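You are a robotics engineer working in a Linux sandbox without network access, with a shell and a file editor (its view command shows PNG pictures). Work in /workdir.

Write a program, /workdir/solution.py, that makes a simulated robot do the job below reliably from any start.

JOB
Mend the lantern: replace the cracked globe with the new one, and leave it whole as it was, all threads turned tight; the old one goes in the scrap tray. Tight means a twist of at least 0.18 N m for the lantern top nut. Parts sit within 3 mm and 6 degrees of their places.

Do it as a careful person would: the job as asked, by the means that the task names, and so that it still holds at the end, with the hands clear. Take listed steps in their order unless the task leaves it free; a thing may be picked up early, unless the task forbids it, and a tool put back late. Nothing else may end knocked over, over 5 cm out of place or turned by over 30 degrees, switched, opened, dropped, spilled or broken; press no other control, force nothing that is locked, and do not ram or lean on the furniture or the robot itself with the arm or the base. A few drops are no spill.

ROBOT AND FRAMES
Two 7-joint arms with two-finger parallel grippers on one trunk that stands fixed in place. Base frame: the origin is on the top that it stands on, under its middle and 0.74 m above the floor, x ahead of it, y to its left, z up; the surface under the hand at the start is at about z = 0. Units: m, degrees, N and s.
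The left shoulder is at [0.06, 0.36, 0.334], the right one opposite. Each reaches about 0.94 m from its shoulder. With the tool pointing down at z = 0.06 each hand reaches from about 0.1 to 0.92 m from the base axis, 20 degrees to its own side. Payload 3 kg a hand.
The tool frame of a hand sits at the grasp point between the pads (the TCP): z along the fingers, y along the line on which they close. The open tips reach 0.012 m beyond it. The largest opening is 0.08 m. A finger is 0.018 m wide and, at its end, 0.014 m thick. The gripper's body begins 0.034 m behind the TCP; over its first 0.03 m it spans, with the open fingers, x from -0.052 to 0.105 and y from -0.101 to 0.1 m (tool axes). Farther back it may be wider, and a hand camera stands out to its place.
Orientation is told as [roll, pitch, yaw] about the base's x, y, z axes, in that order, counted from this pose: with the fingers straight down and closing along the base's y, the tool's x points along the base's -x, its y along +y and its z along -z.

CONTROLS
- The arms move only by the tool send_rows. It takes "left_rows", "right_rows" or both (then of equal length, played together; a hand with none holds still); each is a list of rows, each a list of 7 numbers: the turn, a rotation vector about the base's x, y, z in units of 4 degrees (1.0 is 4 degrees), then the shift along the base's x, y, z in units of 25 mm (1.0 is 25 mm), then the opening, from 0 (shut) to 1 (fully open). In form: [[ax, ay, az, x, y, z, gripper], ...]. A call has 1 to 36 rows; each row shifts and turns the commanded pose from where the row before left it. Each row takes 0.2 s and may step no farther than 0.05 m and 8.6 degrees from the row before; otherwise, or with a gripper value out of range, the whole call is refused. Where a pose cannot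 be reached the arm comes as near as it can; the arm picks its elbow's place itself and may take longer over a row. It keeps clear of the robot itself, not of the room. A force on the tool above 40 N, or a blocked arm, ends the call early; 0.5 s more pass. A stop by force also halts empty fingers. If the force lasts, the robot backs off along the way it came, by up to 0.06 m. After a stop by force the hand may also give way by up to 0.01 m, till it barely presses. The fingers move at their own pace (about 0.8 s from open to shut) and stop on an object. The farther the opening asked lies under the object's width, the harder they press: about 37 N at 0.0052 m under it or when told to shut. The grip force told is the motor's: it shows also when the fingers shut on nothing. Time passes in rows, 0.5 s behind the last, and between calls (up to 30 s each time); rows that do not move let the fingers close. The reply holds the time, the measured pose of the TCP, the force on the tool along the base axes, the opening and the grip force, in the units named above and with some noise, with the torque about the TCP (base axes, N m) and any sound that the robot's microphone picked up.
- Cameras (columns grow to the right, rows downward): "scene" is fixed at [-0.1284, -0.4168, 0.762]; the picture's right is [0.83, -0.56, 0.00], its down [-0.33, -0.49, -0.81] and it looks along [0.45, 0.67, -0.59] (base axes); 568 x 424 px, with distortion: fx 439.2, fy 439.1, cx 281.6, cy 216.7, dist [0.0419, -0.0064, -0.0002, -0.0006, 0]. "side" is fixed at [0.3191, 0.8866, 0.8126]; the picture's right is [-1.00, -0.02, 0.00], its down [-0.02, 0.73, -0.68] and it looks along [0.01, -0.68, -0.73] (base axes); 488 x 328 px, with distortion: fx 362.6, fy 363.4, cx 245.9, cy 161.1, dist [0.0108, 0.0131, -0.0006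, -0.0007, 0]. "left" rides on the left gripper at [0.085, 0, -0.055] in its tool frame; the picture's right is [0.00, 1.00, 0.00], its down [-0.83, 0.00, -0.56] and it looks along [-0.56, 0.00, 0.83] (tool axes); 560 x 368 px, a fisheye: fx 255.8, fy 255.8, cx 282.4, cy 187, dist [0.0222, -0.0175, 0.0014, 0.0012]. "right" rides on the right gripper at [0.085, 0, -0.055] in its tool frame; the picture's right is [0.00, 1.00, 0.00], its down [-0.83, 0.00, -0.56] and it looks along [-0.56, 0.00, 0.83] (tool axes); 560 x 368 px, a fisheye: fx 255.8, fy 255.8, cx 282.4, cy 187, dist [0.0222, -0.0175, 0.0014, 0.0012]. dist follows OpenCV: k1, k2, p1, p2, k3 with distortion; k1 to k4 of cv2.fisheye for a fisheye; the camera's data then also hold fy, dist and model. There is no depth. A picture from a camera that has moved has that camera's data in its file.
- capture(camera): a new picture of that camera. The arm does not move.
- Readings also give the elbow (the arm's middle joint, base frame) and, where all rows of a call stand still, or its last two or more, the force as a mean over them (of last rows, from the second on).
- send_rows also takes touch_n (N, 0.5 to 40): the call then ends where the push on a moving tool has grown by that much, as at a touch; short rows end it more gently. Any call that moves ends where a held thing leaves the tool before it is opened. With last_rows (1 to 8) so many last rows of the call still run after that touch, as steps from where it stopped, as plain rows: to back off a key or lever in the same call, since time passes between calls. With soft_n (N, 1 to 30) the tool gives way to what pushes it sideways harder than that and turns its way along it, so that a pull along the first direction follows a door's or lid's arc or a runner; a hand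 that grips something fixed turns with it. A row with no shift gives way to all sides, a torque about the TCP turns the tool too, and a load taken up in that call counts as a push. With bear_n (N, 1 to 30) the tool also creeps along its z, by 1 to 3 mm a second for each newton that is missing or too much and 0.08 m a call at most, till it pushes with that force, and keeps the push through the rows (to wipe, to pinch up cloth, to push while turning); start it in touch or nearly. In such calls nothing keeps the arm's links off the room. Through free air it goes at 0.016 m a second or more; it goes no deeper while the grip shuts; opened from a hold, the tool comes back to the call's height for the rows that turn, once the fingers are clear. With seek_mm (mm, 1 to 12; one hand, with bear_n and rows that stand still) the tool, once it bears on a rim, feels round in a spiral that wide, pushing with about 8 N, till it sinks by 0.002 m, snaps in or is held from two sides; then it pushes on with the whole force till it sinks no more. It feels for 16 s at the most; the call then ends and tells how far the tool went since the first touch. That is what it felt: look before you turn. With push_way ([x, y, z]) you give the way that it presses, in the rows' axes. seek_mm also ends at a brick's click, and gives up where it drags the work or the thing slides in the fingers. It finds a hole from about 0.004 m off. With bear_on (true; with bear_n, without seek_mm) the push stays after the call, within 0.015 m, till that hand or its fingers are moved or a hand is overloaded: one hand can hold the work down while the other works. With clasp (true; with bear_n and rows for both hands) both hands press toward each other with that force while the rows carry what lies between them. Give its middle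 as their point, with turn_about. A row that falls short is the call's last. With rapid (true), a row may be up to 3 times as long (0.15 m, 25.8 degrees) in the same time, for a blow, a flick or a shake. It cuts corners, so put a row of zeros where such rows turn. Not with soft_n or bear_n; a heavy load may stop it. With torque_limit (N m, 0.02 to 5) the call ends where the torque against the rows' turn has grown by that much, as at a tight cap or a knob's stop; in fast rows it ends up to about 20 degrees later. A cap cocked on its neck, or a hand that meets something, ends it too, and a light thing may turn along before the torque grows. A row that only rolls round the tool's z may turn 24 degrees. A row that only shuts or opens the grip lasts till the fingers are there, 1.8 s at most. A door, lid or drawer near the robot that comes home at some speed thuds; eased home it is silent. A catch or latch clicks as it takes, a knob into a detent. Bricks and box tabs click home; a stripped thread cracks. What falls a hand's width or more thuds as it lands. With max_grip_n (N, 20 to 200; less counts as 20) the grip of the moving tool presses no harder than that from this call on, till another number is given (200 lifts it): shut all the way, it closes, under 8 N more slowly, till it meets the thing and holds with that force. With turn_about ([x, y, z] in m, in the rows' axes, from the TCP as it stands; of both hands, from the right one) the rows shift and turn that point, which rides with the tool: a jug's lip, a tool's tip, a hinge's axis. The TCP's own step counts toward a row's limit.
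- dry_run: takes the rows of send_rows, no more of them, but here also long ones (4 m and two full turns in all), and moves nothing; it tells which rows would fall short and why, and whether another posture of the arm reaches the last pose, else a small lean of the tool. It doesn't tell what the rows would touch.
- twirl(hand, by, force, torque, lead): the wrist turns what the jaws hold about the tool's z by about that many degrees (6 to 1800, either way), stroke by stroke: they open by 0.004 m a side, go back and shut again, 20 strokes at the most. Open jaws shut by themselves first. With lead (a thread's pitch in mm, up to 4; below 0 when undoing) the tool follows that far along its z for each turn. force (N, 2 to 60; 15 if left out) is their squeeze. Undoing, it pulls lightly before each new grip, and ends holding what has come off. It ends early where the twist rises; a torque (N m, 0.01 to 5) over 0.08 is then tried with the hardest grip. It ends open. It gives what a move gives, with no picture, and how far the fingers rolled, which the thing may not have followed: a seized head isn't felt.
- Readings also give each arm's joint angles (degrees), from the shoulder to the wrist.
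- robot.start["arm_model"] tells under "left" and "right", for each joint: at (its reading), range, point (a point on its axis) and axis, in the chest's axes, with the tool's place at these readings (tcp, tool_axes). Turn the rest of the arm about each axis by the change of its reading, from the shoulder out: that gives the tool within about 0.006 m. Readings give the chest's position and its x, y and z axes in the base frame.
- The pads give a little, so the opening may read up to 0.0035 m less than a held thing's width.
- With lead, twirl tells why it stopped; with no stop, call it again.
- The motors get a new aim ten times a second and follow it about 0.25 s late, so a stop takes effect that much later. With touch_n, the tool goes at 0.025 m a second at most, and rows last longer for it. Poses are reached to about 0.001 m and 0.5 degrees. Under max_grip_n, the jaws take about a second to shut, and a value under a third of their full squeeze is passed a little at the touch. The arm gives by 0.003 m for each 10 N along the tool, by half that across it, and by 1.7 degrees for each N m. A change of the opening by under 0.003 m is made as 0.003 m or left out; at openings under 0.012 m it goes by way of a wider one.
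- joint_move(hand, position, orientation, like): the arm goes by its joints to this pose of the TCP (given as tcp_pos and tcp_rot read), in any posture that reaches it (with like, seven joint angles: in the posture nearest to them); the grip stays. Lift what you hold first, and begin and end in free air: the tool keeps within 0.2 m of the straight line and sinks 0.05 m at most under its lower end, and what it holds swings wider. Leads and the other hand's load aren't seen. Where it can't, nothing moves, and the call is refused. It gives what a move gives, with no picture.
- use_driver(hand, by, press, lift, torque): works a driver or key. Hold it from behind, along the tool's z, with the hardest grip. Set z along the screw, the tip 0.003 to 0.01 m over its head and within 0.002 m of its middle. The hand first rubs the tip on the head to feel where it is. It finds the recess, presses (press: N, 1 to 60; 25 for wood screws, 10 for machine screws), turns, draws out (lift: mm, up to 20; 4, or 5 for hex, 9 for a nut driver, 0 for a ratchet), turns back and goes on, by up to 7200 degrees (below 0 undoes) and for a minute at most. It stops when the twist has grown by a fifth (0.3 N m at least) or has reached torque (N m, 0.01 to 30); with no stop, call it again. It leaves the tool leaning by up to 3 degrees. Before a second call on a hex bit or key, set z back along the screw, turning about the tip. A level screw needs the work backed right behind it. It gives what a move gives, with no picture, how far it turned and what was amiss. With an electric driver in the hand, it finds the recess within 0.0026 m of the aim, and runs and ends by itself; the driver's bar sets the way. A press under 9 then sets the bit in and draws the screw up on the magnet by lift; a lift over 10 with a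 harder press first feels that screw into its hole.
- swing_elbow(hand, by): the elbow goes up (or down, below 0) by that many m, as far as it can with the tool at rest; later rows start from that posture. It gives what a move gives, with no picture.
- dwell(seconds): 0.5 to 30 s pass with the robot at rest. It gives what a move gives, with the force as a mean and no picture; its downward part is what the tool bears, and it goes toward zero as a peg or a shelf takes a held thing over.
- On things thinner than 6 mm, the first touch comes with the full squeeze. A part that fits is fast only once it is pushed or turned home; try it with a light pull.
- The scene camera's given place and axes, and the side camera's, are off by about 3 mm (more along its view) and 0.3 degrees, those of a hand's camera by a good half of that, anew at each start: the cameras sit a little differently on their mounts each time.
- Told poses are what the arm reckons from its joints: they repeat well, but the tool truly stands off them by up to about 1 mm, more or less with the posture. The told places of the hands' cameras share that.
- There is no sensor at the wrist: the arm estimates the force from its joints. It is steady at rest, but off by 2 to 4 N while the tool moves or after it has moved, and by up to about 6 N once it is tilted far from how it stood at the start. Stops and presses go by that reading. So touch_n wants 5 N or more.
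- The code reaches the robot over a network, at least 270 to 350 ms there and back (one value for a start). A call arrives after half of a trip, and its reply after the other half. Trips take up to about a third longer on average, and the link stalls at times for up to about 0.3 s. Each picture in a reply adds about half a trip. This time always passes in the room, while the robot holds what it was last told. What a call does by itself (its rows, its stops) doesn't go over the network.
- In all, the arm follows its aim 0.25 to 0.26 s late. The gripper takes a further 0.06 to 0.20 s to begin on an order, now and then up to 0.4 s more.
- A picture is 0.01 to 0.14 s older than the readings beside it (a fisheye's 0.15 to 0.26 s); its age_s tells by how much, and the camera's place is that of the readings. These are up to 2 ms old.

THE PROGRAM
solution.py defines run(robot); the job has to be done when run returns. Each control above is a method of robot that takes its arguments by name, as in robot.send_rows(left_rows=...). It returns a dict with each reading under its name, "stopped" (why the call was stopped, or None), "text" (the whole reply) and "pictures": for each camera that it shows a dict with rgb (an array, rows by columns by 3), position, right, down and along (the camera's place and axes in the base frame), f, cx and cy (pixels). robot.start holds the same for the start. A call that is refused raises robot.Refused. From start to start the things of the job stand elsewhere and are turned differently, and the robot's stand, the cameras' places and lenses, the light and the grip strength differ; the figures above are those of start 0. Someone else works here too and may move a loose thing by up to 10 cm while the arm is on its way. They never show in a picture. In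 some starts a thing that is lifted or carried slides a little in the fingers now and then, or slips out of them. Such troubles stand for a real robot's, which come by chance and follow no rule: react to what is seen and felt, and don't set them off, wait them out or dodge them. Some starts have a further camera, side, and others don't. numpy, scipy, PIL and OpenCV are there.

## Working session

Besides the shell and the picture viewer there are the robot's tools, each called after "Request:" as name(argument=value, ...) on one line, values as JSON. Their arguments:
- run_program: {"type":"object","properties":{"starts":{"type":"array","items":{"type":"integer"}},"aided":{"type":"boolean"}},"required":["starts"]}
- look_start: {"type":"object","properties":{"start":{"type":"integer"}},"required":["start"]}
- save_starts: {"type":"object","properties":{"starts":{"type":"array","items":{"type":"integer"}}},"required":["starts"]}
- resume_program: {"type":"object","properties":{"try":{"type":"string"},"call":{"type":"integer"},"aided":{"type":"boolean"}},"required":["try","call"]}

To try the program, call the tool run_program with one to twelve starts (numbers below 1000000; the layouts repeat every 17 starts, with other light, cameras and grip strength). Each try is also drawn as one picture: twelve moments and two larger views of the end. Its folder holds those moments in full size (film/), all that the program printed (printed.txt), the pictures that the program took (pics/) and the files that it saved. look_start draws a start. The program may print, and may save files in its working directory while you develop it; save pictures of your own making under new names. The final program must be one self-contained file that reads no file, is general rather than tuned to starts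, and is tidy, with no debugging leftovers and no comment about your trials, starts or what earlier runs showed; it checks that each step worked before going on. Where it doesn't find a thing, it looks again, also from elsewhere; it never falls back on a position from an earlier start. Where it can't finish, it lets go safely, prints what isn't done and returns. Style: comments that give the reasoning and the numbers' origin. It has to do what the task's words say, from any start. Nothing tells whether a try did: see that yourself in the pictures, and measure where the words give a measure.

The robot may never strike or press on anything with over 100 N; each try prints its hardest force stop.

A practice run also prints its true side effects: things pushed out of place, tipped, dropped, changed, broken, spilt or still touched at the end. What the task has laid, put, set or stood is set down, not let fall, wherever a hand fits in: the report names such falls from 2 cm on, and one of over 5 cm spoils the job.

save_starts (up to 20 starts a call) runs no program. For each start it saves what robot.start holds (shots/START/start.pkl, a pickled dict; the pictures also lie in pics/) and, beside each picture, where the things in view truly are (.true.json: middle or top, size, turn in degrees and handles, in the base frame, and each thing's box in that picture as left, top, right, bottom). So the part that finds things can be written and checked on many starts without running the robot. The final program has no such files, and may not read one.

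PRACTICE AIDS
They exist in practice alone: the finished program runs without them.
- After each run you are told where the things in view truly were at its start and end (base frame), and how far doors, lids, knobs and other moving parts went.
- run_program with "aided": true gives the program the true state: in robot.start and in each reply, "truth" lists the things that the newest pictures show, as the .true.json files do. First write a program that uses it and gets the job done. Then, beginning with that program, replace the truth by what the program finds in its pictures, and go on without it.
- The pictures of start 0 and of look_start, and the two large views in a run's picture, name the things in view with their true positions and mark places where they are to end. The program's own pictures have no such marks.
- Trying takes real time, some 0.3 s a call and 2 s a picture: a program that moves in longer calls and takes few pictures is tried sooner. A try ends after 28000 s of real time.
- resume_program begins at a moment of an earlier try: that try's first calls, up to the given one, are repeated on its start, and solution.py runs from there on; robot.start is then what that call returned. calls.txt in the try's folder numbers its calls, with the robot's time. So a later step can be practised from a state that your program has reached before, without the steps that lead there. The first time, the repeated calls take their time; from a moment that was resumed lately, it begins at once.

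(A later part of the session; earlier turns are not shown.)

```bash
cd /workdir && cat src/d_arm.py src/e_bench.py
```

```text
class Unfinished(Exception):
    """A step did not work."""


class NoWay(Unfinished):
    """This arm cannot get there, or cannot see it; the other one may."""


class Hopeless(Exception):
    """Trying again would not help."""


def hand_spheres(opening):
    """The hand and flange as spheres (x, y, z, radius in the tool's frame): the task's
    figures, filled in from pictures of one hand taken with the other. All but the fingers'
    are some 5 mm too large, because spheres leave a box's corners bare."""
    half = opening / 2 / MM
    spheres = [(-40, 0, -50, 24), (-40, 0, -75, 24), (90, 0, -60, 30), (55, 0, -75, 20),   # cameras
               (0, 0, -120, 53), (0, 0, -160, 55), (0, 65, -150, 43), (0, 0, -210, 59), (0, 0, -255, 59)]
    spheres += [(0, y, -56, 27) for y in range(-80, 81, 20)] + [(0, y, -88, 39) for y in range(-78, 79, 26)]
    for side in (-1, 1):
        spheres += [(0, side * (half + 7), 3, 9), (0, side * (half + 17), -18, 12)]
    return np.array(spheres, float) * MM


class Arm:
    """One arm: its readings, its kinematics and its moves. A pose is (place, axes)."""

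    def __init__(self, robot, readings, side):
        self.robot, self.readings, self.side = robot, readings, side
        self.mount = Mount()
        self.asked = 0.08   # the opening last asked for
        self.aim = self.pose   # the commanded pose, which each row moves on from
        self.idle_torques = []   # what was read about the vertical with empty jaws
        model = readings["arm_model"][side]
        chest, axes = np.array(readings["chest position"]), np.array(readings["chest axes"]).T
        self.rest, self.limits = np.radians(model["at"]), np.radians(model["range"])
        self.pivots = chest + np.array(model["point"]) @ axes.T
        self.hinges = np.array([unit(axes @ axis) for axis in np.array(model["axis"])])
        self.rest_tcp = chest + axes @ model["tcp"]
        self.rest_axes = Rotation.from_matrix(axes @ np.array(model["tool_axes"]).T).as_matrix()
        self.shoulder = self.pivots[1]
        # The two arms' joints count in mirrored senses. "Twist" is the hand's heading against
        # the arm's own; the last joint allows some 165 degrees to either side of mid_twist.
        self.sense = np.sign(self.hinges[0, 2])
        self.mid_twist = -self.sense * np.degrees(self.limits[6].mean())

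    def reading(self, name):
        return np.array(self.readings[f"{self.side}_{name}"], float)

    @property
    def tcp(self):
        return self.reading("tcp_pos")

    @property
    def axes(self):
        return Rotation.from_euler("xyz", self.reading("tcp_rot"), degrees=True).as_matrix() @ FINGERS_DOWN

    @property
    def pose(self):
        return self.tcp, self.axes

    @property
    def opening(self):
        return float(self.reading("grip_width"))

    @property
    def joints(self):
        return np.radians(self.reading("joint angles"))

    @property
    def torque(self):
        """The torque on the hand about the vertical, less the reading's offset of up to 0.16 N m."""
        return self.reading("moment")[2] - np.median(self.idle_torques[-50:])

    def bearing(self, place):
        return heading_of(place - self.shoulder)

    def twist(self, place, axes):
        """A pose's twist; of its two values near the last joint's ends, the hand's own if it is there."""
        twist = heading_of(axes[:, 1]) - 90 - self.bearing(place)
        here = degrees_between(axes[:, 1], self.axes[:, 1]) < 3
        near = self.mid_twist + here * 0.5 * (-self.sense * np.degrees(self.joints[6]) - self.mid_twist)
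        return (twist - near + 180) % 360 - 180 + near

    def headings(self, place):
        """The headings that the last joint allows the hand at a place, 15 degrees apart."""
        return self.bearing(place) + self.mid_twist + np.arange(-135, 136, 15)

    def forward(self, joints):
        """The TCP, its axes, and each joint's point and axis at these joint angles."""
        axes, shift = np.eye(3), np.zeros(3)
        pivots, hinges = np.empty((7, 3)), np.empty((7, 3))
        for i in range(7):
            pivots[i], hinges[i] = axes @ self.pivots[i] + shift, axes @ self.hinges[i]
            axes = axes @ turn(self.hinges[i] * (joints[i] - self.rest[i]))
            shift = pivots[i] - axes @ self.pivots[i]
        return axes @ self.rest_tcp + shift, axes @ self.rest_axes, pivots, hinges

    def inverse(self, place, axes, joints=None):
        """Joint angles for a pose, by damped steps from the given ones or from elbow up, and
        the least room left to a joint's end in degrees (-1 if the pose is not reached)."""
        if joints is None:
            joints = np.radians([self.sense * self.bearing(place), 15, 0, 110, 0, 55,
                                 -self.sense * self.twist(place, axes)])
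        for _ in range(25):
            tcp, reached, pivots, hinges = self.forward(joints)
            miss = np.r_[place - tcp, 0.3 * turn_between(reached, axes)]
            if np.linalg.norm(miss) < MM:
                return joints, np.degrees(np.abs(self.limits - joints[:, None]).min())
            jacobian = np.vstack([np.cross(hinges, tcp - pivots).T, 0.3 * hinges.T])
            step = jacobian.T @ np.linalg.solve(jacobian @ jacobian.T + 2e-4 * np.eye(6), miss)
            joints = np.clip(joints + step * min(1, 0.4 / np.abs(step).max()), *self.limits.T)
        return joints, -1.0

    def link_spheres(self, joints, whole=False):
        """The wrist and forearm, or the whole arm, as spheres, by the links' width in pictures.
        The forearm bends out round the wrist, to 135 mm on the side of the other arm."""
        _, _, pivots, hinges = self.forward(joints)
        shoulder, elbow, wrist = pivots[1], pivots[3], pivots[5]
        middles = list(np.linspace(wrist, elbow, 5))
        middles += [middles[i] + out * self.sense * hinges[5] for i, out in enumerate((0.065, 0.045))]
        if whole:
            middles += [*np.linspace(elbow, shoulder, 5), *np.linspace(shoulder, shoulder * [1, 1, 0.4], 5)]
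        return np.column_stack([middles, np.full(len(middles), 0.08)])

    def call(self, control, **arguments):
        try:
            reply = getattr(self.robot, control)(**arguments)
        except self.robot.Refused as refusal:
            raise Unfinished(f"the robot refused {control}: {refusal}") from refusal
        self.readings.update({k: v for k, v in reply.items() if k.startswith(("left_", "right_"))})
        self.aim = self.pose
        if self.reading("grip_force") < 5:
            self.idle_torques.append(self.reading("moment")[2])
        return reply

    def look(self):
        picture = self.robot.capture(camera=self.side)["pictures"][self.side]
        return View(picture, self.mount, (self.tcp, self.axes, self.opening))

    def way(self, poses, step=0.035, swing=8.0):
        """Poses in steps of at most `step` m and `swing` degrees along straight lines through
        the given ones. The hand turns about the vertical the way its last joint allows."""
        way = [poses[0]]
        for (a, from_axes), (b, to_axes) in zip(poses, poses[1:]):
            veer = (self.bearing(b) - self.bearing(a) + 180) % 360 - 180
            spin = np.radians(self.twist(b, to_axes) - self.twist(a, from_axes) + veer) * UP
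            if degrees_between(from_axes[:, 0], to_axes[:, 0]) + degrees_between(from_axes[:, 1], to_axes[:, 1]) < 20:
                spin = 0 * UP
            tip = turn_between(from_axes, turn(-spin) @ to_axes)
            count = int(np.ceil(max(np.linalg.norm(b - a) / step, 1e-3,
                                    np.degrees(np.linalg.norm(spin) + np.linalg.norm(tip)) / swing)))
            way += [(a + share * (b - a), turn(share * spin) @ turn(share * tip) @ from_axes)
                    for share in np.arange(1, count + 1) / count]
        return way

    def rows(self, way):
        return [[float(x) for x in (*np.degrees(turn_between(r, s)) / 4, *(b - a) / 0.025, self.asked / 0.08)]
                for (a, r), (b, s) in zip(way, way[1:])]

    def still(self, count):
        return [[0.0] * 6 + [self.asked / 0.08]] * count

    def send(self, rows, pressing=False, **options):
        """Play rows, 36 to a call; gives why they were stopped, or None."""
        for first in range(0, len(rows), 36):
            part, (place, axes) = rows[first:first + 36], self.aim
            reply = self.call("send_rows", **{f"{self.side}_rows": part}, **options)
            if reply["stopped"] or "out of reach" in reply["text"]:
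                # The measured pose is now the commanded one.
                return (reply["stopped"] or "out of reach").split(";")[0].split(": ")[-1]
            for row in np.array(part):
                place, axes = place + 0.025 * row[3:6], turn(np.radians(4 * row[:3])) @ axes
            # The hand lands some 0.3 mm to any side of the commanded pose, anew with each move,
            # so a reading corrects the reckoning only in part; under a load, not at all.
            share = 0.0 if pressing else 0.2 if np.linalg.norm(self.tcp - place) < 3 * MM else 1.0
            self.aim = place + share * (self.tcp - place), turn(share * turn_between(axes, self.axes)) @ axes
        return None

    def can_follow(self, way):
        """Whether the robot, which also keeps clear of itself, would get all along this way."""
        every = int(np.ceil(len(way) / 35))
        rows = self.rows(way[:-1:every] + way[-1:])
        return "fall short" not in self.robot.dry_run(**{f"{self.side}_rows": rows})["text"]

    def move(self, place=None, axes=None, step=0.035, swing=8.0, **options):
        goal = (self.aim[0] if place is None else place, self.aim[1] if axes is None else axes)
        return self.send(self.rows(self.way([self.aim, goal], step, swing)), **options)

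    def grip(self, opening, force=None):
        self.asked = float(np.clip(opening, 0, 0.08))
        self.send(self.still(1), **({"max_grip_n": force} if force else {}))

    def bear(self, force, degrees=0.0, rise=0.0):
        """Press straight down with about this force while the hand turns (anticlockwise from
        above) and rises with a thread. Arm and pads are a spring of some 0.4 mm per N."""
        shift = self.tcp[2] + rise - 0.4 * MM * force - self.aim[0][2]
        count = int(np.ceil(max(abs(degrees) / 8, abs(shift) / (3 * MM), 1)))
        return self.send([[0, 0, degrees / count / 4, 0, 0, shift / count / 0.025, self.asked / 0.08]] * count, True)

    def change_posture(self, joints):
        """Go to these joint angles through free air; gives whether the robot could."""
        place, axes, _, _ = self.forward(joints)
        angles = Rotation.from_matrix(axes @ FINGERS_DOWN).as_euler("xyz", degrees=True)
        try:
            return not self.call("joint_move", hand=self.side, position=place.tolist(), orientation=angles.tolist(),
                                 like=np.degrees(joints).tolist())["stopped"]
        except Unfinished:
            return False

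    def raise_elbow(self):
        """Moves draw the elbow sideways, little by little; the plans count on it being up."""
        _, _, pivots, _ = self.forward(self.joints)
        sideways = unit(np.cross(pivots[5] - self.shoulder, UP))
        if abs((pivots[3] - self.shoulder) @ sideways) > 0.05:
            self.call("swing_elbow", hand=self.side, by=0.2)
class Bench:
    """What stands where, and how the working arm gets about without touching it."""

    def __init__(self, robot):
        readings = dict(robot.start)
        self.robot = robot
        self.arm, self.other = Arm(robot, readings, "left"), Arm(robot, readings, "right")
        self.room = Room()
        self.things = {}      # name: Body, of everything that is not in the hand
        self.stack = []       # the names of the parts on the lantern, bottom to top
        self.askew = False    # the top one is not surely in its seat, and must come off again
        self.missing = None   # the name of a thing that is not where it was
        self.held = None      # the name of the part in the hand
        self.in_hand = None   # its Body in the tool's frame
        self.held_width = 0.0
        self.chosen = []      # the poses that the present step has chosen
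        self.shunned = []     # those of steps that went wrong
        self.awkward = []     # places on the table that have proved too cramped
        self.wrong_arm = False   # the working arm has found no way, and is to hand over

    @property
    def load(self):
        return self.in_hand.carried_to(*self.arm.pose)

    def bodies(self, *but):
        return [body for name, body in self.things.items() if name not in but]

    def clearance(self, poses, joints, opening, ignore=()):
        """The least gap that the hand, its load and the forearm keep to anything else."""
        hand = hand_spheres(opening)
        if self.held:
            hull = self.in_hand.hull()
            hand = np.vstack([hand, np.column_stack([hull, np.zeros(len(hull))])])
        spheres = np.vstack([np.column_stack([place + hand[:, :3] @ axes.T, hand[:, 3]]) for place, axes in poses]
                            + [self.arm.link_spheres(angles) for angles in joints])
        middles, radii = spheres[:, :3], spheres[:, 3]
        others = self.other.link_spheres(self.other.joints, whole=True)
        gaps = [self.room.gap(middles),
                # The robot itself keeps its arms some 20 mm apart.
                (np.linalg.norm(middles[:, None] - others[:, :3], axis=-1) - others[:, 3] - 0.02).min(1),
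                np.where(radii > 12.5 * MM, middles[:, 2], 1.0)]   # only the fingers may go down to the table
        gaps += [body.gap(middles) for body in self.bodies(*ignore)]
        return (np.min(gaps, 0) - radii).min()

    def rate(self, pose, rise, opening, ignore=()):
        """How well the hand can come straight down to a pose from `rise` above it, from 0 to 2:
        by the room left in the joints (full marks at 25 degrees) and round the hand (at 40 mm).
        Below 0 if it will not do."""
        poses = [(pose[0] + share * rise * UP, pose[1]) for share in (0, 0.4, 1)]
        joints, margin = [None], 25.0
        for place, axes in poses:
            angles, room = self.arm.inverse(place, axes, joints[-1])
            joints.append(angles)
            margin = min(margin, room)
            if margin < 4:
                return -1.0
        gap = self.clearance(poses, joints[1:], opening, ignore)
        return margin / 25 + min(gap / 0.04, 1) if gap > 3 * MM else -1.0

    def gap_along(self, way):
        return self.clearance(way, [self.arm.inverse(*pose)[0] for pose in way[::3]], self.arm.opening)

    def climb(self, pose, height, lean):
        """A clear way from a pose up to a height, or None. It leans so much away from the other arm,
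        whose shoulder overhangs its foot. Where that would graze something or overstretch the
        arm, it leans to another side instead, by preference towards the arm's own shoulder."""
        arm, (place, axes) = self.arm, pose
        away = (place - self.other.shoulder) * [1, 1, 0]
        sides = [lean * unit(away) * (np.linalg.norm(away) < 0.35)]
        sides += [far * level(arm.bearing(place) + veer) for far in (0.4, 1) for veer in (180, 120, -120, 60, -60, 0)]
        # Where there is little room to begin with, in the joints or round the hand, it only must not get less.
        margin, gap = min(arm.inverse(*pose)[1] - 1, 10), min(self.gap_along([pose]) - MM, 5 * MM)
        for side in sides:
            way = arm.way([pose, (place + (height - place[2]) * (UP + side), axes)])
            if arm.inverse(*way[-1])[1] > margin and self.gap_along(way) > gap:
                return way
        return None

    def routes(self, place, axes):
        """Ways to a pose, each as (up, across, down): across at the lowest height that keeps 20 mm
        from everything. Later ones lean their ups and downs, or go by a handy midway point."""
        arm, start = self.arm, self.arm.aim[0]
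        midway = arm.shoulder + 0.45 * unit((start + place - 2 * arm.shoulder) * [1, 1, 0])
        midway_axes = turn(np.radians(arm.bearing(midway) + arm.mid_twist + 90 - heading_of(axes[:, 1])) * UP) @ axes
        for lean, detour in [(0, False), (0.4, False), (0, True), (0.4, True), (1, False), (1, True)]:
            for height in np.arange(max(start[2], place[2]), 0.52, 0.025):
                up, down = self.climb(arm.aim, height, lean), self.climb((place, axes), height, lean)
                if not (up and down):
                    break
                across = arm.way([up[-1], *[(np.r_[midway[:2], height], midway_axes)] * detour, down[-1]])
                if self.gap_along(across) > 0.02:
                    yield up, across, down[::-1]
                    break

    def go(self, place, axes, onward=None):
        """Go to a pose through free air, and make sure that the arm can go on from there to the
        place `onward`. Gives False, with the hand somewhere in free air, if it cannot.

        The elbow drifts on a long way, so the way is tried out and gone piece by piece."""
        arm = self.arm
        for up, across, down in self.routes(place, axes):
            pieces = [up] + [across[first:first + 19] for first in range(0, len(across) - 1, 18)] + [down]
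            if not arm.can_follow(up + pieces[1][1:]):
                continue
            for piece in pieces:
                if piece is not up:
                    arm.raise_elbow()
                way = [arm.aim] + piece[1:]
                beyond = arm.way([way[-1], (onward, axes)])[1:] if piece is down and onward is not None else []
                moves = np.abs(np.array(arm.rows(way))[:, :6]).max() > 0.03
                if (moves or beyond) and piece is not up and not arm.can_follow(way + beyond):
                    return False
                if moves:
                    close = piece is down and self.clearance(way, [], arm.opening) < 0.02
                    self.check(arm.send(arm.rows(way), **({"touch_n": 12} if close else {})))
            return True
        return False

    def keep_low(self, goal):
        """A load should not have farther to fall than it must. So it is carried and turned low, by way
        of a stop as near as may be beside the higher end of its way, and changes height only there."""
        (low, _), (high, axes) = sorted([self.arm.aim, goal], key=lambda pose: pose[0][2])
        way, rise = (low - high) * [1, 1, 0], high[2] - low[2]
        for distance in np.arange(0.12, np.linalg.norm(way) - 0.03, 0.02):
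            stop = high + distance * unit(way) - rise * UP, axes
            if rise > 0.08 and self.gap_along([stop]) > 0.022 and self.rate(stop, rise, self.arm.opening) > 1:
                self.go(*stop)
                break

    def hover(self, poses, rise, opening, ignore=()):
        """Bring the hand to `rise` above the best of these poses, and give that pose. Less
        turning counts as a little better, and each mishap in a like pose as clearly worse."""
        arm = self.arm

        def drawbacks(place, axes):
            mishaps = sum(np.linalg.norm(place - a) < 0.03 and np.linalg.norm(turn_between(axes, r)) < 0.45
                          for a, r in self.shunned)
            return abs(arm.twist(place, axes) - arm.twist(*arm.aim)) / 900 + 0.6 * mishaps

        worths = [self.rate(pose, rise, opening, ignore) for pose in poses]
        ranked = sorted((drawbacks(*poses[i]) - worth, i) for i, worth in enumerate(worths) if worth > 0)
        for _, i in ranked[:6]:
            place, axes = poses[i]
            self.chosen.append(poses[i])
            if self.held:
                self.keep_low((place + rise * UP, axes))
            if self.go(place + rise * UP, axes, onward=place):
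                return place, axes
        raise NoWay(f"the {arm.side} hand finds no clear way to {np.round(poses[0][0], 2)}")

    def check(self, stopped, touch=False):
        """After a move: the load must still be held, and only an expected touch may have stopped it."""
        if self.held and ("left the tool" in (stopped or "") or self.arm.opening < self.held_width - 5 * MM):
            name, self.held = self.held, None
            self.things[name] = Body(PARTS[name].shape, self.load.middle * [1, 1, 0])
            self.missing = name
            raise Unfinished(f"the {name} slipped out of the fingers")
        if stopped and not (touch and "force" in stopped):
            raise Unfinished(f"the hand was stopped: {stopped}")

    def move(self, place=None, axes=None, **options):
        self.check(self.arm.move(place, axes, **options))

    def rise(self, height, step=0.01):
        self.move(self.arm.aim[0] + height * UP, step=step)

    def free_spots(self, radius, near):
        """Bare places on the table for a thing of this radius, the handiest first."""
        spots = Plan(near, 0.5, 0.02).points(0.0).reshape(-1, 3)
        low, high = (np.min([self.room.gap(points)] + [body.gap(points) for body in self.bodies()], 0)
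                     for points in (spots + 8 * MM * UP, spots + 0.12 * UP))
        reach, apart = (np.linalg.norm((spots - arm.shoulder)[:, :2], axis=1) for arm in (self.arm, self.other))
        # The open fingers want some 60 mm beside the thing, the palm and camera 160 mm round it, and a
        # slanted wrist 380 mm from the other arm; an arm is at ease 0.42 to 0.62 m from its shoulder.
        lacks = [0.06 + radius - low, 0.16 - high, 0.38 - apart, abs(reach - 0.52) - 0.1]
        lacks += [abs(apart - 0.52) - 0.1] * self.wrong_arm
        lacks += [0.1 - np.linalg.norm((spots - place)[:, :2], axis=1) for place in self.awkward]
        cost = np.linalg.norm(spots - near, axis=1) + 4 * np.maximum(lacks, 0).sum(0)
        cost[low < radius + 0.025] = np.inf
        for _ in range(12):
            if np.isfinite(cost.min()):
                spot = spots[cost.argmin()]
                cost[np.linalg.norm(spots - spot, axis=1) < 0.05] = np.inf
                yield spot

    def station(self, bearing, distance, height=0.38):
        """A pose high over the table with the camera looking down: so far from the shoulder, in
        a direction counted from straight ahead towards the other arm."""
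        heading = self.arm.sense * bearing
        return self.arm.shoulder * [1, 1, 0] + distance * level(heading) + height * UP, tool_axes(heading, 27)

    def untwist(self):
        """The shoulder may turn over as the elbow drifts, after which the elbow cannot be raised
        fully. High over the table the arm can go back to its usual posture."""
        if abs(self.arm.joints[2]) > np.pi / 2 and self.go(*self.station(0, 0.45, 0.45)):
            self.arm.change_posture(self.arm.inverse(*self.arm.pose)[0])

    def change_arms(self):
        """Put the working arm away and take the other. Stretched up and back to its own side,
        an arm takes the least room from the other one."""
        self.go(*self.station(-15, 0.42, 0.42))
        if self.arm.tcp[2] < 0.35 or not any(self.arm.change_posture(np.radians([back, 20, 0, 30, 0, 130, 0]))
                                             for back in (-120, -90, -60)):
            raise NoWay(f"the {self.arm.side} arm cannot make way")
        self.arm, self.other = self.other, self.arm
        if self.arm.tcp[2] > 0.55 and not self.arm.change_posture(self.arm.inverse(*self.station(0, 0.45, 0.45))[0]):
            raise NoWay(f"the {self.arm.side} arm cannot come back")
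```

```bash
cd /workdir && cat src/f_sight.py src/g_hands.py
```

```text
RESTING = [0.01, 0.01, 0.6 * MM, 0, 0, 0]   # a fit's slack for a thing on its support; z for the arm's own error
ROLLING = [0.01, 0.01, 0.6 * MM, 0, 0, 0.25]   # for a tube on its side, which may also point anywhere
PROPPED = [0.01, 0.01, 8 * MM, 0.25, 0.25, 0]   # for a flat part that has fallen onto something
ON_ROD = [0.3 * MM, 0.3 * MM, 4 * MM, 0, 0, 0]   # for a part whose hole runs up and down the rod
AROUND = [0 * UP] + [5 * MM * level(heading) for heading in (0, 90, 180, 270)]

# What each thing looks like from above, as (cue, height, inner and outer radius, weight).
LOOKS = {
    "base": [("teal", 0.04, 0.04, 0.055, 1.0), ("teal", 0.03, 0.07, 0.08, -0.5)],
    "nut": [("yellow", 0.012, 0, 0.011, 1.0), ("yellow", 0.012, 0.025, 0.035, -1.0)],
    "hood": [("teal", 0.006, 0.008, 0.04, 1.0), ("teal", 0.006, 0.05, 0.06, -1.0)],
    "ring": [("grey", 0.021, 0.005, 0.02, 1.0), ("grey", 0.012, 0.04, 0.05, -1.0)],
    "old globe": [("soot", 0.035, 0, 0.026, 1.0), ("soot", 0.035, 0.06, 0.07, -1.0)],
    "new globe": [("line", 0.07, 0.0255, 0.028, 1.0), ("line", 0.07, 0, 0.021, -0.7),
                  ("line", 0.07, 0.033, 0.04, -0.5)],
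    "lying globe": [("glass", 0.028, 0, 0.026, 1.0), ("glass", 0.028, 0.05, 0.06, -1.0)],
}
# Where to look from, as (bearing, distance): the first four cover the middle of the table.
STATIONS = [(30, 0.51), (50, 0.4), (62, 0.6), (47, 0.67), (0, 0.4), (0, 0.65), (28, 0.76), (-30, 0.45), (80, 0.42)]
# Close looks at the lantern, as (height, twist, slant); the first, high one shows what stands round it.
ROUND_LANTERN = [(0.29, 0, 0), (0.245, -115, 0), (0.25, -45, 35), (0.24, -25, 0), (0.24, 65, 0), (0.24, 135, 0),
                 (0.25, 95, 30)]


class Lookout(Bench):
    """Finding things, and keeping track of them."""

    def __init__(self, robot):
        super().__init__(robot)
        self.overview = []   # the first pictures of the whole table

    def look(self):
        view = self.arm.look()
        self.room.carve(view)
        return view

    def in_the_way(self, *but):
        return self.bodies(*but) + ([self.load] if self.held else [])

    @property
    def lantern(self):
        return self.things["base"].foot

    def lantern_parts(self):
        """What a fit of the lantern goes by: not the nut, whose height varies, nor a globe, which has play."""
        return ["base"] + [name for name in self.stack if name in ("ring", "hood")]

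    def shift_lantern(self, foot):
        shift = foot - self.lantern
        for name in ["base", *self.stack]:
            self.things[name] = self.things[name].shifted(shift)

    def seat_of(self, name):
        return self.lantern + PARTS[name].seat * UP

    def seated(self, name):
        return resting(name, self.seat_of(name))

    def in_tray(self, place):
        """Whether a place is over the tray's floor, however the tray is turned."""
        return "tray" in self.things and np.linalg.norm((place - self.things["tray"].foot)[:2]) < 0.06

    def survey(self):
        """Look the table over with both hands' cameras, and find the lantern and the tray."""
        for picture in self.robot.start["pictures"].values():
            if picture.get("model") != "fisheye":
                self.room.carve(View(picture))
        self.go(*self.station(-15, 0.42, 0.42))
        views = [self.look()]
        self.change_arms()
        self.stack = ["old globe", *MENDED[1:]]
        self.things["base"] = Body(BASE, 0 * UP)
        self.things.update({name: self.seated(name) for name in self.stack})
        self.find("base", views)
        self.find("tray", views)
        self.overview = views

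    def tour(self, poses):
        """Pictures from those of these poses that the hand can get to."""
        for pose in poses:
            if self.rate(pose, 0, self.arm.opening) > 0 and self.go(*pose):
                yield self.look()

    def look_round(self, place):
        """Pictures of a place from four sides, from just above the tallest thing."""
        over = np.r_[place[:2], Room.TALLEST + 0.025]
        headings = self.arm.bearing(over) + self.arm.mid_twist + np.array([-135, -45, 45, 135])
        return self.tour([(over - 0.08 * level(heading), tool_axes(heading)) for heading in headings])

    def find(self, name, views):
        """Find a thing anywhere, in the last five of these pictures; station after station adds one."""
        stations = self.tour([self.station(*station) for station in STATIONS])
        while len(views) < 5 or not self.spot(name, views[-5:], Plan(), afar=True):
            views.append(next(stations, None))
            if views[-1] is None:
                raise NoWay(f"the {name} is nowhere to be seen")
        self.room.forget(self.things[name].middle, self.things[name].shape.radius + 0.02)

    def search(self):
        """Find the missing thing: near where it last was, or else anywhere on the table."""
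        last = self.things[self.missing].middle
        views = list(self.look_round(last))
        if not (views and self.spot(self.missing, views, Plan(last, 0.2))):
            self.find(self.missing, [])
        self.missing = None

    def slid(self, name, views, bodies):
        """These guesses at a part, each slid onto the edges near it; the likeliest first."""
        scans = [scan(views, body, self.in_the_way(name)) for body in bodies]
        return [body for _, body in sorted(scans, key=lambda one: -one[0])]

    def guesses(self, name, views, plan):
        """Where and how a thing may be, as (bodies, slack) to fit. Its colours place it well on the
        bare table, but up to 20 mm off if it is see-through or stands next to something."""
        def places(look):
            return [place + TRAY_FLOOR * self.in_tray(place) * UP
                    for _, place in plan.peaks(plan.score(views, LOOKS[look]), 0.3)]

        if name == "base":
            parts = [self.things[part] for part in self.lantern_parts()]
            return [([body.shifted(place - self.lantern) for body in parts], RESTING) for place in places(name)]
        upright = [resting(name, place) for place in places(name)]
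        guesses = [([body], RESTING) for body in upright + self.slid(name, views, upright)[:2]]
        if "globe" in name:
            lying = [resting(name, place, heading) for heading in range(0, 180, 12)
                     for place in places("lying globe" if name == "new globe" else name)[:3]]
            guesses += [([body], ROLLING) for body in self.slid(name, views, lying)[:4]]
        elif name != "nut":
            guesses += [([body.shifted(height * UP)], PROPPED) for body in upright[:2] for height in (6 * MM, 18 * MM)]
        last = self.things.get(name)   # a slip is noticed up to 0.1 m farther along the hand's way
        if last and np.linalg.norm((last.foot - self.lantern)[:2]) < 0.12 and all(
                PARTS[part].seat < PARTS[name].seat for part in self.stack if part != name):
            dropped_on = self.seated(name).shifted(THREAD_LENGTH * UP * (name == "nut"))
            guesses.append(([dropped_on], RESTING if "globe" in name else ON_ROD))
        return guesses

    def spot(self, name, views, plan, afar=False):
        """Look for a thing on a part of the table; gives whether it was found. Clutter reaches
        a weight of about 1.5 at most, so what shows only faintly from afar gets a closer look."""
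        if name == "tray":
            middle = find_tray(views)
            if middle is not None:
                self.things[name] = Body(TRAY, middle)
            return middle is not None
        others = self.in_the_way(name, *(["base", *self.stack] if name == "base" else []))
        fits = []
        for bodies, slack in self.guesses(name, views, plan):
            one = fit(views, bodies, slack, others=others, reaches=(12, 8, 4, 2.5, 2))
            if one.body.propped == (slack is PROPPED):   # what comes out level is fitted better as resting
                fits.append(one)
        if name != "base":   # a part is either beside the lantern, or on it and no lower than its seat
            fits = [one for one in fits if np.linalg.norm((one.body.middle - self.lantern)[:2]) > BASE.radius
                    or one.body.foot[2] > PARTS[name].seat - 2.5 * MM]
        found = max(fits, key=lambda one: (min(one.weight, 2), one.share), default=None)
        if found and afar and 0.8 < found.weight < 3:
            return self.spot(name, views + list(self.look_round(found.body.middle)), Plan(found.body.middle, 0.1))
        if found is None or found.weight < 2:
            return False
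        if name == "base":
            self.shift_lantern(found.body.foot)
        else:
            dropped_on = bool(found.body.middle[2] > 0.08)
            self.askew = dropped_on or (self.askew and name not in self.stack)   # it may have caught on an edge
            self.things[name] = found.body
            self.stack = [part for part in self.stack if part != name] + [name] * dropped_on
        return True

    def lose(self, name):
        self.missing = name
        raise Unfinished(f"the {name} is not where it was")

    def sight_lantern(self, view):
        names = self.lantern_parts()
        found = best_fit([view], [self.things[name].shifted(-self.lantern[2] * UP) for name in names], RESTING, AROUND,
                         others=self.in_the_way(*names), reaches=(12, 6, 3, 2))
        if not found.sure():
            self.lose("base")
        self.shift_lantern(found.body.foot)

    def sight(self, name, view, slack=RESTING):
        """Fit a part anew, near where it should be. Streaks in a lying globe's glass would catch
        a wide search for edges, so there the outline is first slid into place as a whole."""
        body, shifts, reaches = self.things[name], np.array(AROUND), (12, 6, 3, 2)
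        if body.propped:
            slack = np.multiply(PROPPED, 0.2)   # one picture tells its height and lean less well than four did
        elif body.lying:
            turned = [resting(name, body.sole, heading_of(body.axis) + degrees) for degrees in range(-6, 7, 3)]
            body, slack, shifts, reaches = self.slid(name, [view], turned)[0], ROLLING, 0.4 * shifts, reaches[1:]
        found = best_fit([view], [body], slack, shifts, others=self.in_the_way(name), reaches=reaches)
        if not found.sure(0.4 if body.shape.clear else 0.55):   # a pale line is lost against anything pale
            self.lose(name)
        self.things[name] = found.body
        return found.body

    def calibrate(self):
        """Find how the working hand's camera truly sits. Seen from all sides and at a slant, the
        lantern only stands in one and the same place if the camera's error is allowed for."""
        arm = self.arm
        middle = arm.bearing(self.lantern) + arm.mid_twist
        views = list(self.tour([(self.lantern + height * UP, tool_axes(middle + twist, slant))
                                for height, twist, slant in ROUND_LANTERN]))
        if len(views) < 3:
            raise NoWay("the hand cannot get round the lantern")
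        names = self.lantern_parts()
        found = fit(views, [self.things[name] for name in names], RESTING, others=self.in_the_way(*names),
                    reaches=(12, 8, 4, 2.5, 2, 2), mount=arm.mount)
        if not found.sure():
            arm.mount.error = np.zeros(6)
            self.lose("base")
        arm.mount.known = True
        self.shift_lantern(found.body.foot)
# Where to try next when a part comes down on an edge, in mm forward and sideways from the hand:
# once more as it is, then on a grid as fine as a hole's lead-in (some 1.3 mm). One camera judges
# sideways twice as well as along its view, so the grid is longer that way.
PECKS = [(0, 0), (0, 0), (1.3, 0), (-1.3, 0), (0, 1.3), (0, -1.3), (2.6, 0), (-2.6, 0),
         (1.6, 1.5), (-1.6, -1.5), (1.6, -1.5), (-1.6, 1.5), (3.9, 0), (-3.9, 0), (0, 2.7), (0, -2.7)]
# Where a load may have slid to between the pads, in mm forward and up; they cover 24 mm of a globe.
SLIDES = [(0, -down) for down in range(0, 25, 3)] + [(4, 0), (-4, 0), (4, -4), (-4, -4)]


class Handler(Lookout):
    """Taking parts up and setting them down."""

    def __init__(self, robot):
        super().__init__(robot)
        self.fumbled = False   # the load must be set down and taken anew
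        self.misfit = None     # the name of a part that did not go into its seat

    @property
    def slant(self):
        """The hand's slant for setting its load down: upright, unless the hand would have to lean too
        far for that. A tube held by its ends lies at any slant."""
        x, y, z = self.in_hand.axis
        slant = 0.0 if y > 0.7 else np.degrees(np.arctan2(x, -z))
        return slant if abs(slant) < 54 else slant - 90 * np.sign(slant)

    @property
    def level_axes(self):
        """Forward, along the jaws' line of closing, and up."""
        across = self.arm.axes[:, 1]
        return np.column_stack([np.cross(across, UP), across, UP])

    def clear_of_rod(self, height):
        """How far something at this height on the lantern must rise to be well over the rod."""
        return max(ROD_TOP + 0.022 - height, 0.03)

    def grips(self, name, slants):
        """Poses for the hand round a standing part, from all sides. At any slant the fingertips'
        lowest corner (12 mm beyond the TCP, 9 mm beside it) is as high as in the proper grip."""
        def dip(slant):
            return (12 * np.cos(np.radians(slant)) + 9 * abs(np.sin(np.radians(slant)))) * MM

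        body, height = self.things[name], PARTS[name].grip - dip(PARTS[name].slant)
        place = body.at(height) + body.shape.radius_at(height) * np.sin(np.radians(body.lean)) * UP
        return [(place + dip(slant) * UP, tool_axes(heading, slant))
                for slant in slants for heading in self.arm.headings(place)]

    def proper_grips(self, name):
        """A propped part is taken along its axis. A lying globe is taken near either end with the hand
        leaning over that end: a quarter turn then stands it up, and at 48 degrees the hand has as much
        room over the table before as after."""
        body, grip = self.things[name], PARTS[name].grip
        if body.propped:
            return [(body.at(grip), tool_axes(heading_of(side * body.axis), side * body.lean)) for side in (1, -1)]
        if body.lying:
            return [(body.middle + (grip - body.shape.height / 2) * way, tool_axes(heading_of(way), 48))
                    for way in (body.axis, -body.axis)]
        return self.grips(name, [PARTS[name].slant])

    def other_grips(self, name):
        """Grips that need less room. A lying globe is then taken by the rims of its two ends, or
        across with the hand more upright."""
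        body = self.things[name]
        if not body.lying:
            return self.grips(name, {-25, -12, 0, 15, 30, 45} - {PARTS[name].slant})
        along = heading_of(body.axis)
        by_ends = [tool_axes(along + side, slant) for side in (-90, 90) for slant in range(-15, 46, 10)]
        across = [tool_axes(along + side, slant) for side in (0, 180) for slant in (-20, 0, 15, 30)]
        return ([(body.middle - 26 * MM * axes[:, 2], axes) for axes in by_ends]
                + [(body.middle + off * body.axis + 4 * MM * UP, axes) for axes in across for off in (-0.02, 0.02)])

    def width_across(self, name, axes):
        """A part's width between jaws with these axes."""
        body = self.things[name]
        return body.shape.height if abs(body.axis @ axes[:, 1]) > 0.7 else PARTS[name].width

    def look_over(self, name, grips):
        """Open over a part and see where exactly it is; gives the TCP's place for the grip."""
        arm, on_lantern = self.arm, name in self.stack
        arm.asked = min(PARTS[name].width + 0.026, 0.08)
        rise = max(0.05, on_lantern * self.clear_of_rod(grips[0][0][2] - 0.012))
        place, axes = self.hover(grips, rise, arm.asked, ["base", *self.stack] if on_lantern else [name])
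        expected, view = self.things[name], self.look()
        if on_lantern:
            self.sight_on_lantern(name, view)
        else:
            self.sight(name, view)
        body, spin = self.things[name], np.eye(3)
        if body.lying:
            spin = turn(np.radians(heading_of(body.axis) - heading_of(expected.axis)) * UP)
            self.move(axes=spin @ axes)
        return body.middle + spin @ (place - expected.middle)

    def sight_on_lantern(self, name, view):
        """Fit the lantern and its top part; gives how high that stands over its seat. The new
        globe's rim does not show against the pale gallery, but the gallery holds it within 3 mm."""
        self.sight_lantern(view)
        if name != "new globe":
            self.sight(name, view, RESTING if name == "old globe" else ON_ROD)
        return self.things[name].foot[2] - self.seat_of(name)[2]

    def close_on(self, name, place, force=None):
        """Come straight down round a part and close. The pads give, so a right grip reads up to
        3.5 mm under the part's width."""
        self.move(np.r_[place[:2], self.arm.aim[0][2]])
        self.move(place, step=5 * MM, touch_n=8)
        self.arm.grip(0, force or PARTS[name].force)
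        if abs(self.arm.opening - self.width_across(name, self.arm.axes) + MM) > 3 * MM:
            raise Unfinished(f"the fingers missed the {name}")

    def take_up(self, name):
        """Note how the gripped part sits in the hand, and lift it clear."""
        arm, on_lantern = self.arm, name in self.stack
        body = self.things.pop(name).seen_from(*arm.pose)
        self.stack = [part for part in self.stack if part != name]
        self.askew, self.fumbled = self.askew and not on_lantern, False
        # The jaws have centred it and squared it to their line of closing. A tube's top is the end at the palm.
        by_ends = abs(body.axis[1]) > 0.7
        axis = np.eye(3)[1] if by_ends else -np.sign(body.axis[2]) * unit(body.axis * [1, 0, 1])
        self.in_hand = Body(body.shape, body.middle * [1, 0, 1] - body.shape.height / 2 * axis, axis)
        self.held, self.held_width = name, arm.opening
        self.sight_load(self.look(), [2 * MM, MM, MM], SLIDES[:1])
        self.rise(self.clear_of_rod(self.load.foot[2]) if on_lantern else 0.03, step=6 * MM)

    def sight_load(self, view, slack=(3 * MM, MM, 3 * MM), slides=SLIDES):
        """Fit the load anew; it may have slid to any side between the pads."""
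        axes = self.level_axes
        found = best_fit([view], [self.load], [*slack, 0, 0, 0], [axes @ [x, 0, z] * MM for x, z in slides],
                         frame=axes, others=self.bodies(), reaches=(8, 4, 2.5, 2))
        if found.sure():
            self.in_hand = found.body.seen_from(*self.arm.pose)

    def landing(self, foot, axes):
        """Where the TCP is when the load rests on a place."""
        return foot - self.in_hand.carried_to(0 * UP, axes).sole

    def bring(self, foot, rise, ignore=()):
        """Hold the load as it is to rest, `rise` over a place for it, and look at both."""
        landings = [tool_axes(heading, self.slant) for heading in self.arm.headings(foot)]
        self.hover([(self.landing(foot, axes), axes) for axes in landings], rise, self.arm.opening, ignore)
        view = self.look()
        self.sight_load(view)
        return view

    def lower(self, foot):
        """Bring the load over a place and down until it touches; gives how high over the place that was."""
        arm = self.arm
        place = self.landing(foot, arm.aim[1])
        self.move(np.r_[place[:2], arm.aim[0][2]])
        self.check(arm.move(place - 5 * MM * UP, step=2 * MM, touch_n=6), touch=True)
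        return self.load.sole[2] - foot[2]

    def let_go(self, height, rise=0.05):
        """Open, leaving the load on a support of this height, and rise from it."""
        name, body = self.held, self.load
        self.arm.grip(self.held_width + 0.025)
        self.held = None
        self.things[name] = resting(name, np.r_[body.sole[:2], height], heading_of(body.axis) if body.lying else None)
        self.rise(rise)

    def set_down(self, foot):
        """Stand the load on the level place under it. A touch that comes too early is tried again,
        since the force's reading wavers. If it comes twice at the same height, the load has slid
        down between the pads; if that is more than they cover, something is in the way."""
        name, before = self.held, np.inf
        for _ in range(4):
            height = self.lower(foot)
            if height < 8 * MM or before - MM < height < 25 * MM:
                break
            before = height
        else:
            self.awkward.append(foot)
            raise Unfinished(f"the {name} met something on its way down")
        self.let_go(foot[2], 0.05 if self.slant > -20 else 0.12)   # a low camera has to get over the rim to see it
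        self.sight(name, self.look())

    def put_aside(self):
        for spot in self.free_spots(self.in_hand.shape.radius, self.lantern):
            try:
                self.bring(spot, 0.03)
            except NoWay:
                continue
            return self.set_down(spot)
        raise NoWay(f"there is no room for the {self.held}")

    def scrap(self):
        """Stand the old globe in the middle of the tray, if the tray's floor still shows all round it."""
        middle = self.things["tray"].foot + TRAY_FLOOR * UP
        view = self.bring(middle, 0.05, ["tray"])
        floor = middle + 0.04 * np.array([level(heading) for heading in range(0, 360, 10)])
        floor = floor[view.visible(floor, [Body(SOLID_GLOBE, self.load.foot, self.load.axis)])]
        if len(floor) and sample(colours(view)["yellow"], view.project(floor)).mean() < 0.7:
            self.lose("tray")
        self.set_down(middle)

    def seat(self):
        """Put the load on the lantern. It is let go only where it has sunk to its seat's height:
        on an edge it would stand at least 4 mm higher."""
        name = self.held
        loose = THREAD_LENGTH * (name == "nut")
        rise = self.clear_of_rod(self.seat_of(name)[2] + loose)
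        self.sight_lantern(self.bring(self.seat_of(name) + loose * UP, rise, ["base", *self.stack]))
        foot = self.seat_of(name) + loose * UP
        for peck in PECKS:
            if abs(self.lower(foot + self.level_axes[:, :2] @ peck * MM)) < 2.2 * MM:
                break
            self.rise(4 * MM)
            self.sight_load(self.look())
        else:
            # If a fresh grip has not helped either, the fault lies with the part underneath.
            self.askew = self.misfit == name and bool(self.stack)
            self.misfit, self.fumbled = name, True
            raise Unfinished(f"the {name} does not go into its seat")
        self.stack.append(name)
        self.misfit, self.askew = None, True
        self.let_go(foot[2], max(0.05, self.clear_of_rod(self.arm.tcp[2] - 0.012)))
        self.things[name] = self.seated(name).shifted(loose * UP)
        if abs(self.sight_on_lantern(name, self.look()) - loose) > 3 * MM:
            raise Unfinished(f"the {name} sits askew")
        self.things[name], self.askew = self.seated(name).shifted(loose * UP), False
```

```bash
cd /workdir && cat src/h_nut.py src/i_job.py
```

```text
PITCH = MM
TIGHT = 0.18          # N m, as the task asks
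PRESS = 20            # N; the lantern is so light that without a press it would turn with the nut
TURNING_GRIP = 18.5 * MM   # the TCP over the nut's foot: the pads may slide 5 mm before they meet the hood


class NutRunner(Handler):
    """Undoing and tightening the nut, in strokes of the wrist that press the lantern onto the table."""

    def __init__(self, robot):
        super().__init__(robot)
        self.tight = False

    def sweep(self):
        """The ends of the widest range of headings in which the hand is free to turn the nut."""
        place, headings = self.seat_of("nut") + PARTS["nut"].grip * UP, self.arm.headings(self.lantern)
        free = [self.rate((place, tool_axes(heading)), 0.04, 0.04, ["base", *self.stack]) > 0 for heading in headings]
        labels, count = ndimage.label(free)
        widest = max((headings[labels == label] for label in range(1, count + 1)), key=len, default=[])
        if len(widest) < 7:
            raise NoWay("the hand has no room to turn the nut")
        return widest[0], widest[-1]

    def sight_nut(self, heading):
        """Look at the nut from just over it; gives how far it stands over its seat, to about 1 mm."""
        self.arm.asked = 0.042
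        self.untwist()
        if not self.go(self.seat_of("nut") + 0.06 * UP, tool_axes(heading)):
            raise NoWay("the hand cannot get over the nut")
        return self.sight_on_lantern("nut", self.look())

    def grip_nut(self, height, force):
        """Close on the rod's axis, with the TCP so high over the nut's foot."""
        self.close_on("nut", np.r_[self.lantern[:2], self.things["nut"].foot[2] + height], force)

    def release_nut(self):
        self.check(self.arm.bear(0))
        self.arm.grip(0.042)
        self.rise(0.04)

    def stroke(self, degrees):
        """One long turn of the running nut. With its upper arm upright the arm may press harder
        than reckoned; what it overshoots by, beyond the reading's 4 N of error, is first taken off."""
        self.check(self.arm.bear(PRESS))
        excess = np.clip(self.arm.reading("force")[2] - PRESS - 4, 0, PRESS / 2)
        if excess:
            self.check(self.arm.bear(PRESS - excess))
        self.check(self.arm.bear(PRESS - excess, degrees, PITCH * degrees / 360))

    def ease(self, degrees, force):
        """Turn by a few degrees under the press. Where the nut resists, the pads slip round it and
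        so slide down, which takes the press away; then the grip is first taken anew."""
        arm = self.arm
        if arm.tcp[2] < self.things["nut"].foot[2] + TURNING_GRIP - 2.5 * MM:
            self.check(arm.bear(0))
            arm.grip(0.032)
            self.grip_nut(TURNING_GRIP, force)
            self.check(arm.bear(PRESS))
        self.check(arm.bear(PRESS, degrees))

    def break_loose(self):
        """The pads may slip by 30 degrees before they bite, and the thread binds over 30 more."""
        self.grip_nut(TURNING_GRIP, 200)
        self.check(self.arm.bear(PRESS))
        for _ in range(12):
            self.ease(7, 200)
        self.release_nut()

    def nut_is_free(self):
        """Lift the nut a little and see whether the lantern stays behind; if not, set both back."""
        lift, names = 6 * MM, self.lantern_parts()
        self.rise(lift, step=2 * MM)
        found = best_fit([self.look()], [self.things[name] for name in names], ON_ROD, [0 * UP, lift * UP],
                         others=self.bodies(*names), reaches=(6, 3, 2))
        if found.sure(0.45) and found.body.foot[2] - self.lantern[2] < lift / 2:
            return True
        self.rise(-lift, step=2 * MM)
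        self.release_nut()
        return False

    def take_nut_off(self):
        """Undo what is left of the thread and a turn more; after that, half a turn at a
        time. More would be no better: a nut that is turned on and on over the thread's end binds."""
        first, last = self.sweep()
        self.tight = False
        left = THREAD_LENGTH - max(self.sight_nut(first), 0)
        if left > THREAD_LENGTH - 2 * MM:
            self.break_loose()
            self.sight_nut(first)
        for degrees in (360 * (left / PITCH + 1) if left > MM else 0, 180, 180, 180):
            strokes = int(np.ceil(degrees / (last - first)))
            for _ in range(strokes):
                self.grip_nut(TURNING_GRIP, 200)
                self.stroke(degrees / strokes)
                self.release_nut()
                self.sight_nut(first)
            self.grip_nut(PARTS["nut"].grip, 200)
            if self.nut_is_free():
                self.things["nut"] = Body(NUT, self.arm.tcp - PARTS["nut"].grip * UP)
                return self.take_up("nut")
            self.sight_nut(first)
        raise Unfinished("the nut does not come off")

    def turn_home(self, degrees, force):
        """Turn the nut on in small steps; gives the twist that it stood at its stop, or None.

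        Each reading errs by some 0.08 N m, so one alone proves nothing. The stop is met when readings
        in a row exceed the asked twist by 0.2 N m in all; with a free nut they come to 0.08 at most."""
        self.check(self.arm.bear(PRESS))
        twists = []
        for _ in range(int(degrees / 7)):
            self.ease(-7, force)
            twists.append(self.arm.torque)
            excess = sum(twists) - TIGHT * len(twists)
            if excess > 0.2:
                return np.mean(twists)
            if excess < 0:
                twists = []
        return None

    def tighten(self):
        """Run the nut down, in long strokes while it is over 2 mm from its seat, until two strokes
        in a row have met its stop. The squeeze is kept to 32 N, so that at the stop the pads slip
        before the lantern does; only if nine turns have not done, the hardest one is used."""
        (first, last), stops = self.sweep(), []
        for turns in np.arange(0, 12, (last - first) / 360):
            height, force = self.sight_nut(last), 32 if turns < 9 else 200
            if len(stops) == 2:
                break
            self.grip_nut(TURNING_GRIP, force)
            if height > 2 * MM and not stops:
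                self.stroke(first - last)
            else:
                twist = self.turn_home(last - first, force)
                stops = stops + [twist] if twist else []
            self.release_nut()
        self.tight = len(stops) == 2 and height < 2.5 * MM
        if not self.tight:
            self.askew = True
            raise Unfinished("the nut does not run down to its seat")
        print(f"The nut is tight: it stood a twist of {stops[0]:.2f} and then of {stops[1]:.2f} N m.")
class Job(NutRunner):
    """The job as a list of what must be true, of which the first that is not gets seen to.
    So after a slip, or when a thing was moved, the work goes on from how things then stand."""

    def __init__(self, robot):
        super().__init__(robot)
        self.inspected = False
        self.trouble = None      # what went wrong in the last step
        self.troubles = []       # all that went wrong so far, in words
        self.changes = 0

    @property
    def scrapped(self):
        return "old globe" in self.things and self.in_tray(self.things["old globe"].middle)

    @property
    def sound(self):
        """Whether all that is on the lantern may stay there."""
        return self.stack == MENDED[:len(self.stack)] and not self.askew

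    def next_step(self):
        if self.trouble:
            return self.back_off
        if not self.overview:
            return self.survey
        if self.wrong_arm:
            return self.put_aside if self.held else self.change_arms
        if not self.arm.mount.known and self.missing != "base":
            return self.calibrate
        if self.missing:
            return self.search
        if "new globe" not in (*self.things, self.held):
            return self.find_new_globe
        if self.held == "old globe":
            return self.scrap if self.slant > -20 else self.put_aside   # any lower, the camera would meet the rim
        if self.held:
            due = self.sound and self.scrapped and self.held == MENDED[len(self.stack)]
            well_held = abs(self.slant - PARTS[self.held].slant) < 8 and not self.fumbled
            return self.seat if due and well_held else self.put_aside
        if self.stack[-1:] == ["nut"] and not self.sound:
            return self.take_nut_off
        if not (self.sound and self.scrapped and self.stack == MENDED):
            return self.pick
        if not self.tight:
            return self.tighten
        return None if self.inspected else self.inspect

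    def find_new_globe(self):
        """Its faint outline takes a calibrated camera; nothing is undone before it is found."""
        self.find("new globe", self.overview)

    def change_arms(self):
        self.changes += 1
        if self.changes > 6:
            raise Hopeless("neither arm finds a way")
        super().change_arms()
        self.wrong_arm = False

    def reach_for(self, name):
        """Open over a part, and give the place for the grip. Space that no picture has covered counts
        as solid, so a look round may make room. If there is still none for the proper grip, any
        other will do to bring the part into the open."""
        try:
            return self.look_over(name, self.proper_grips(name))
        except NoWay:
            list(self.look_round(self.things[name].middle))
        try:
            return self.look_over(name, self.proper_grips(name))
        except NoWay:
            if name in self.stack:
                raise
            self.awkward.append(self.things[name].middle)
        return self.look_over(name, self.other_grips(name))

    def pick(self):
        """Take the next part: off the lantern, for the tray, or for the lantern; but first any that
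        has fallen onto something else."""
        name = self.stack[-1] if not self.sound else MENDED[len(self.stack)] if self.scrapped else "old globe"
        name = next((other for other, body in self.things.items() if body.propped), name)
        self.untwist()
        self.close_on(name, self.reach_for(name))
        self.take_up(name)

    def back_off(self):
        """After a mishap: let go of anything that is not the load, and get clear of the rod."""
        arm, trouble, self.trouble = self.arm, self.trouble, None
        self.wrong_arm = self.wrong_arm or isinstance(trouble, NoWay)
        if arm.tcp[2] < 0.3:
            if not self.held:
                arm.bear(0)
                arm.grip(arm.opening + 0.016)
            lowest = min(arm.tcp[2] - 0.012, self.load.sole[2] if self.held else 1.0)
            self.rise(self.clear_of_rod(lowest) if np.linalg.norm((arm.tcp - self.lantern)[:2]) < 0.06 else 0.03)

    def inspect(self):
        """A last look at the old globe in the tray, and at the lantern from clear above."""
        self.look_over("old globe", self.grips("old globe", [0, 25, 45]))
        over = self.lantern + (ROD_TOP + 0.1) * UP
        self.hover([(over, tool_axes(heading)) for heading in self.arm.headings(over)], 0, self.arm.opening)
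        self.sight_lantern(self.look())
        self.inspected = True

    def work(self):
        """The job is some 20 steps long, and a mishap adds up to 6."""
        for _ in range(90):
            step = self.next_step()
            if step is None:
                return
            self.chosen = []
            try:
                step()
            except Unfinished as trouble:
                if self.troubles.count(str(trouble)) == 6:
                    raise Hopeless(f"again and again {trouble}") from trouble
                print(f"Trying again: {trouble}.")
                self.troubles.append(str(trouble))
                self.trouble = trouble
                self.shunned += self.chosen
        raise Hopeless("too much went wrong")

    def give_up(self, reason):
        """Set any load down, on a free place or else straight below, and say what is left to do."""
        for step in (self.back_off, self.put_aside, self.set_down_here):
            try:
                if self.held or step == self.back_off:
                    step()
            except Unfinished as trouble:
                print(f"While stopping: {trouble}.")
        left = [f"the {name} is not on the lantern" for name in MENDED if name not in self.stack]
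        left += ["the old globe is not in the tray"] * (not self.scrapped) + ["the nut is not tight"] * (not self.tight)
        print(f"Not done, as {reason}: {'; '.join(left) or 'the last check is missing'}.")

    def set_down_here(self):
        self.lower(self.load.sole * [1, 1, 0])
        self.let_go(self.load.sole[2], 0.1)


def run(robot):
    job = Job(robot)
    try:
        job.work()
        print("Done: the lantern is whole with the new globe, and the old globe is in the tray.")
    except Hopeless as reason:
        job.give_up(reason)
```

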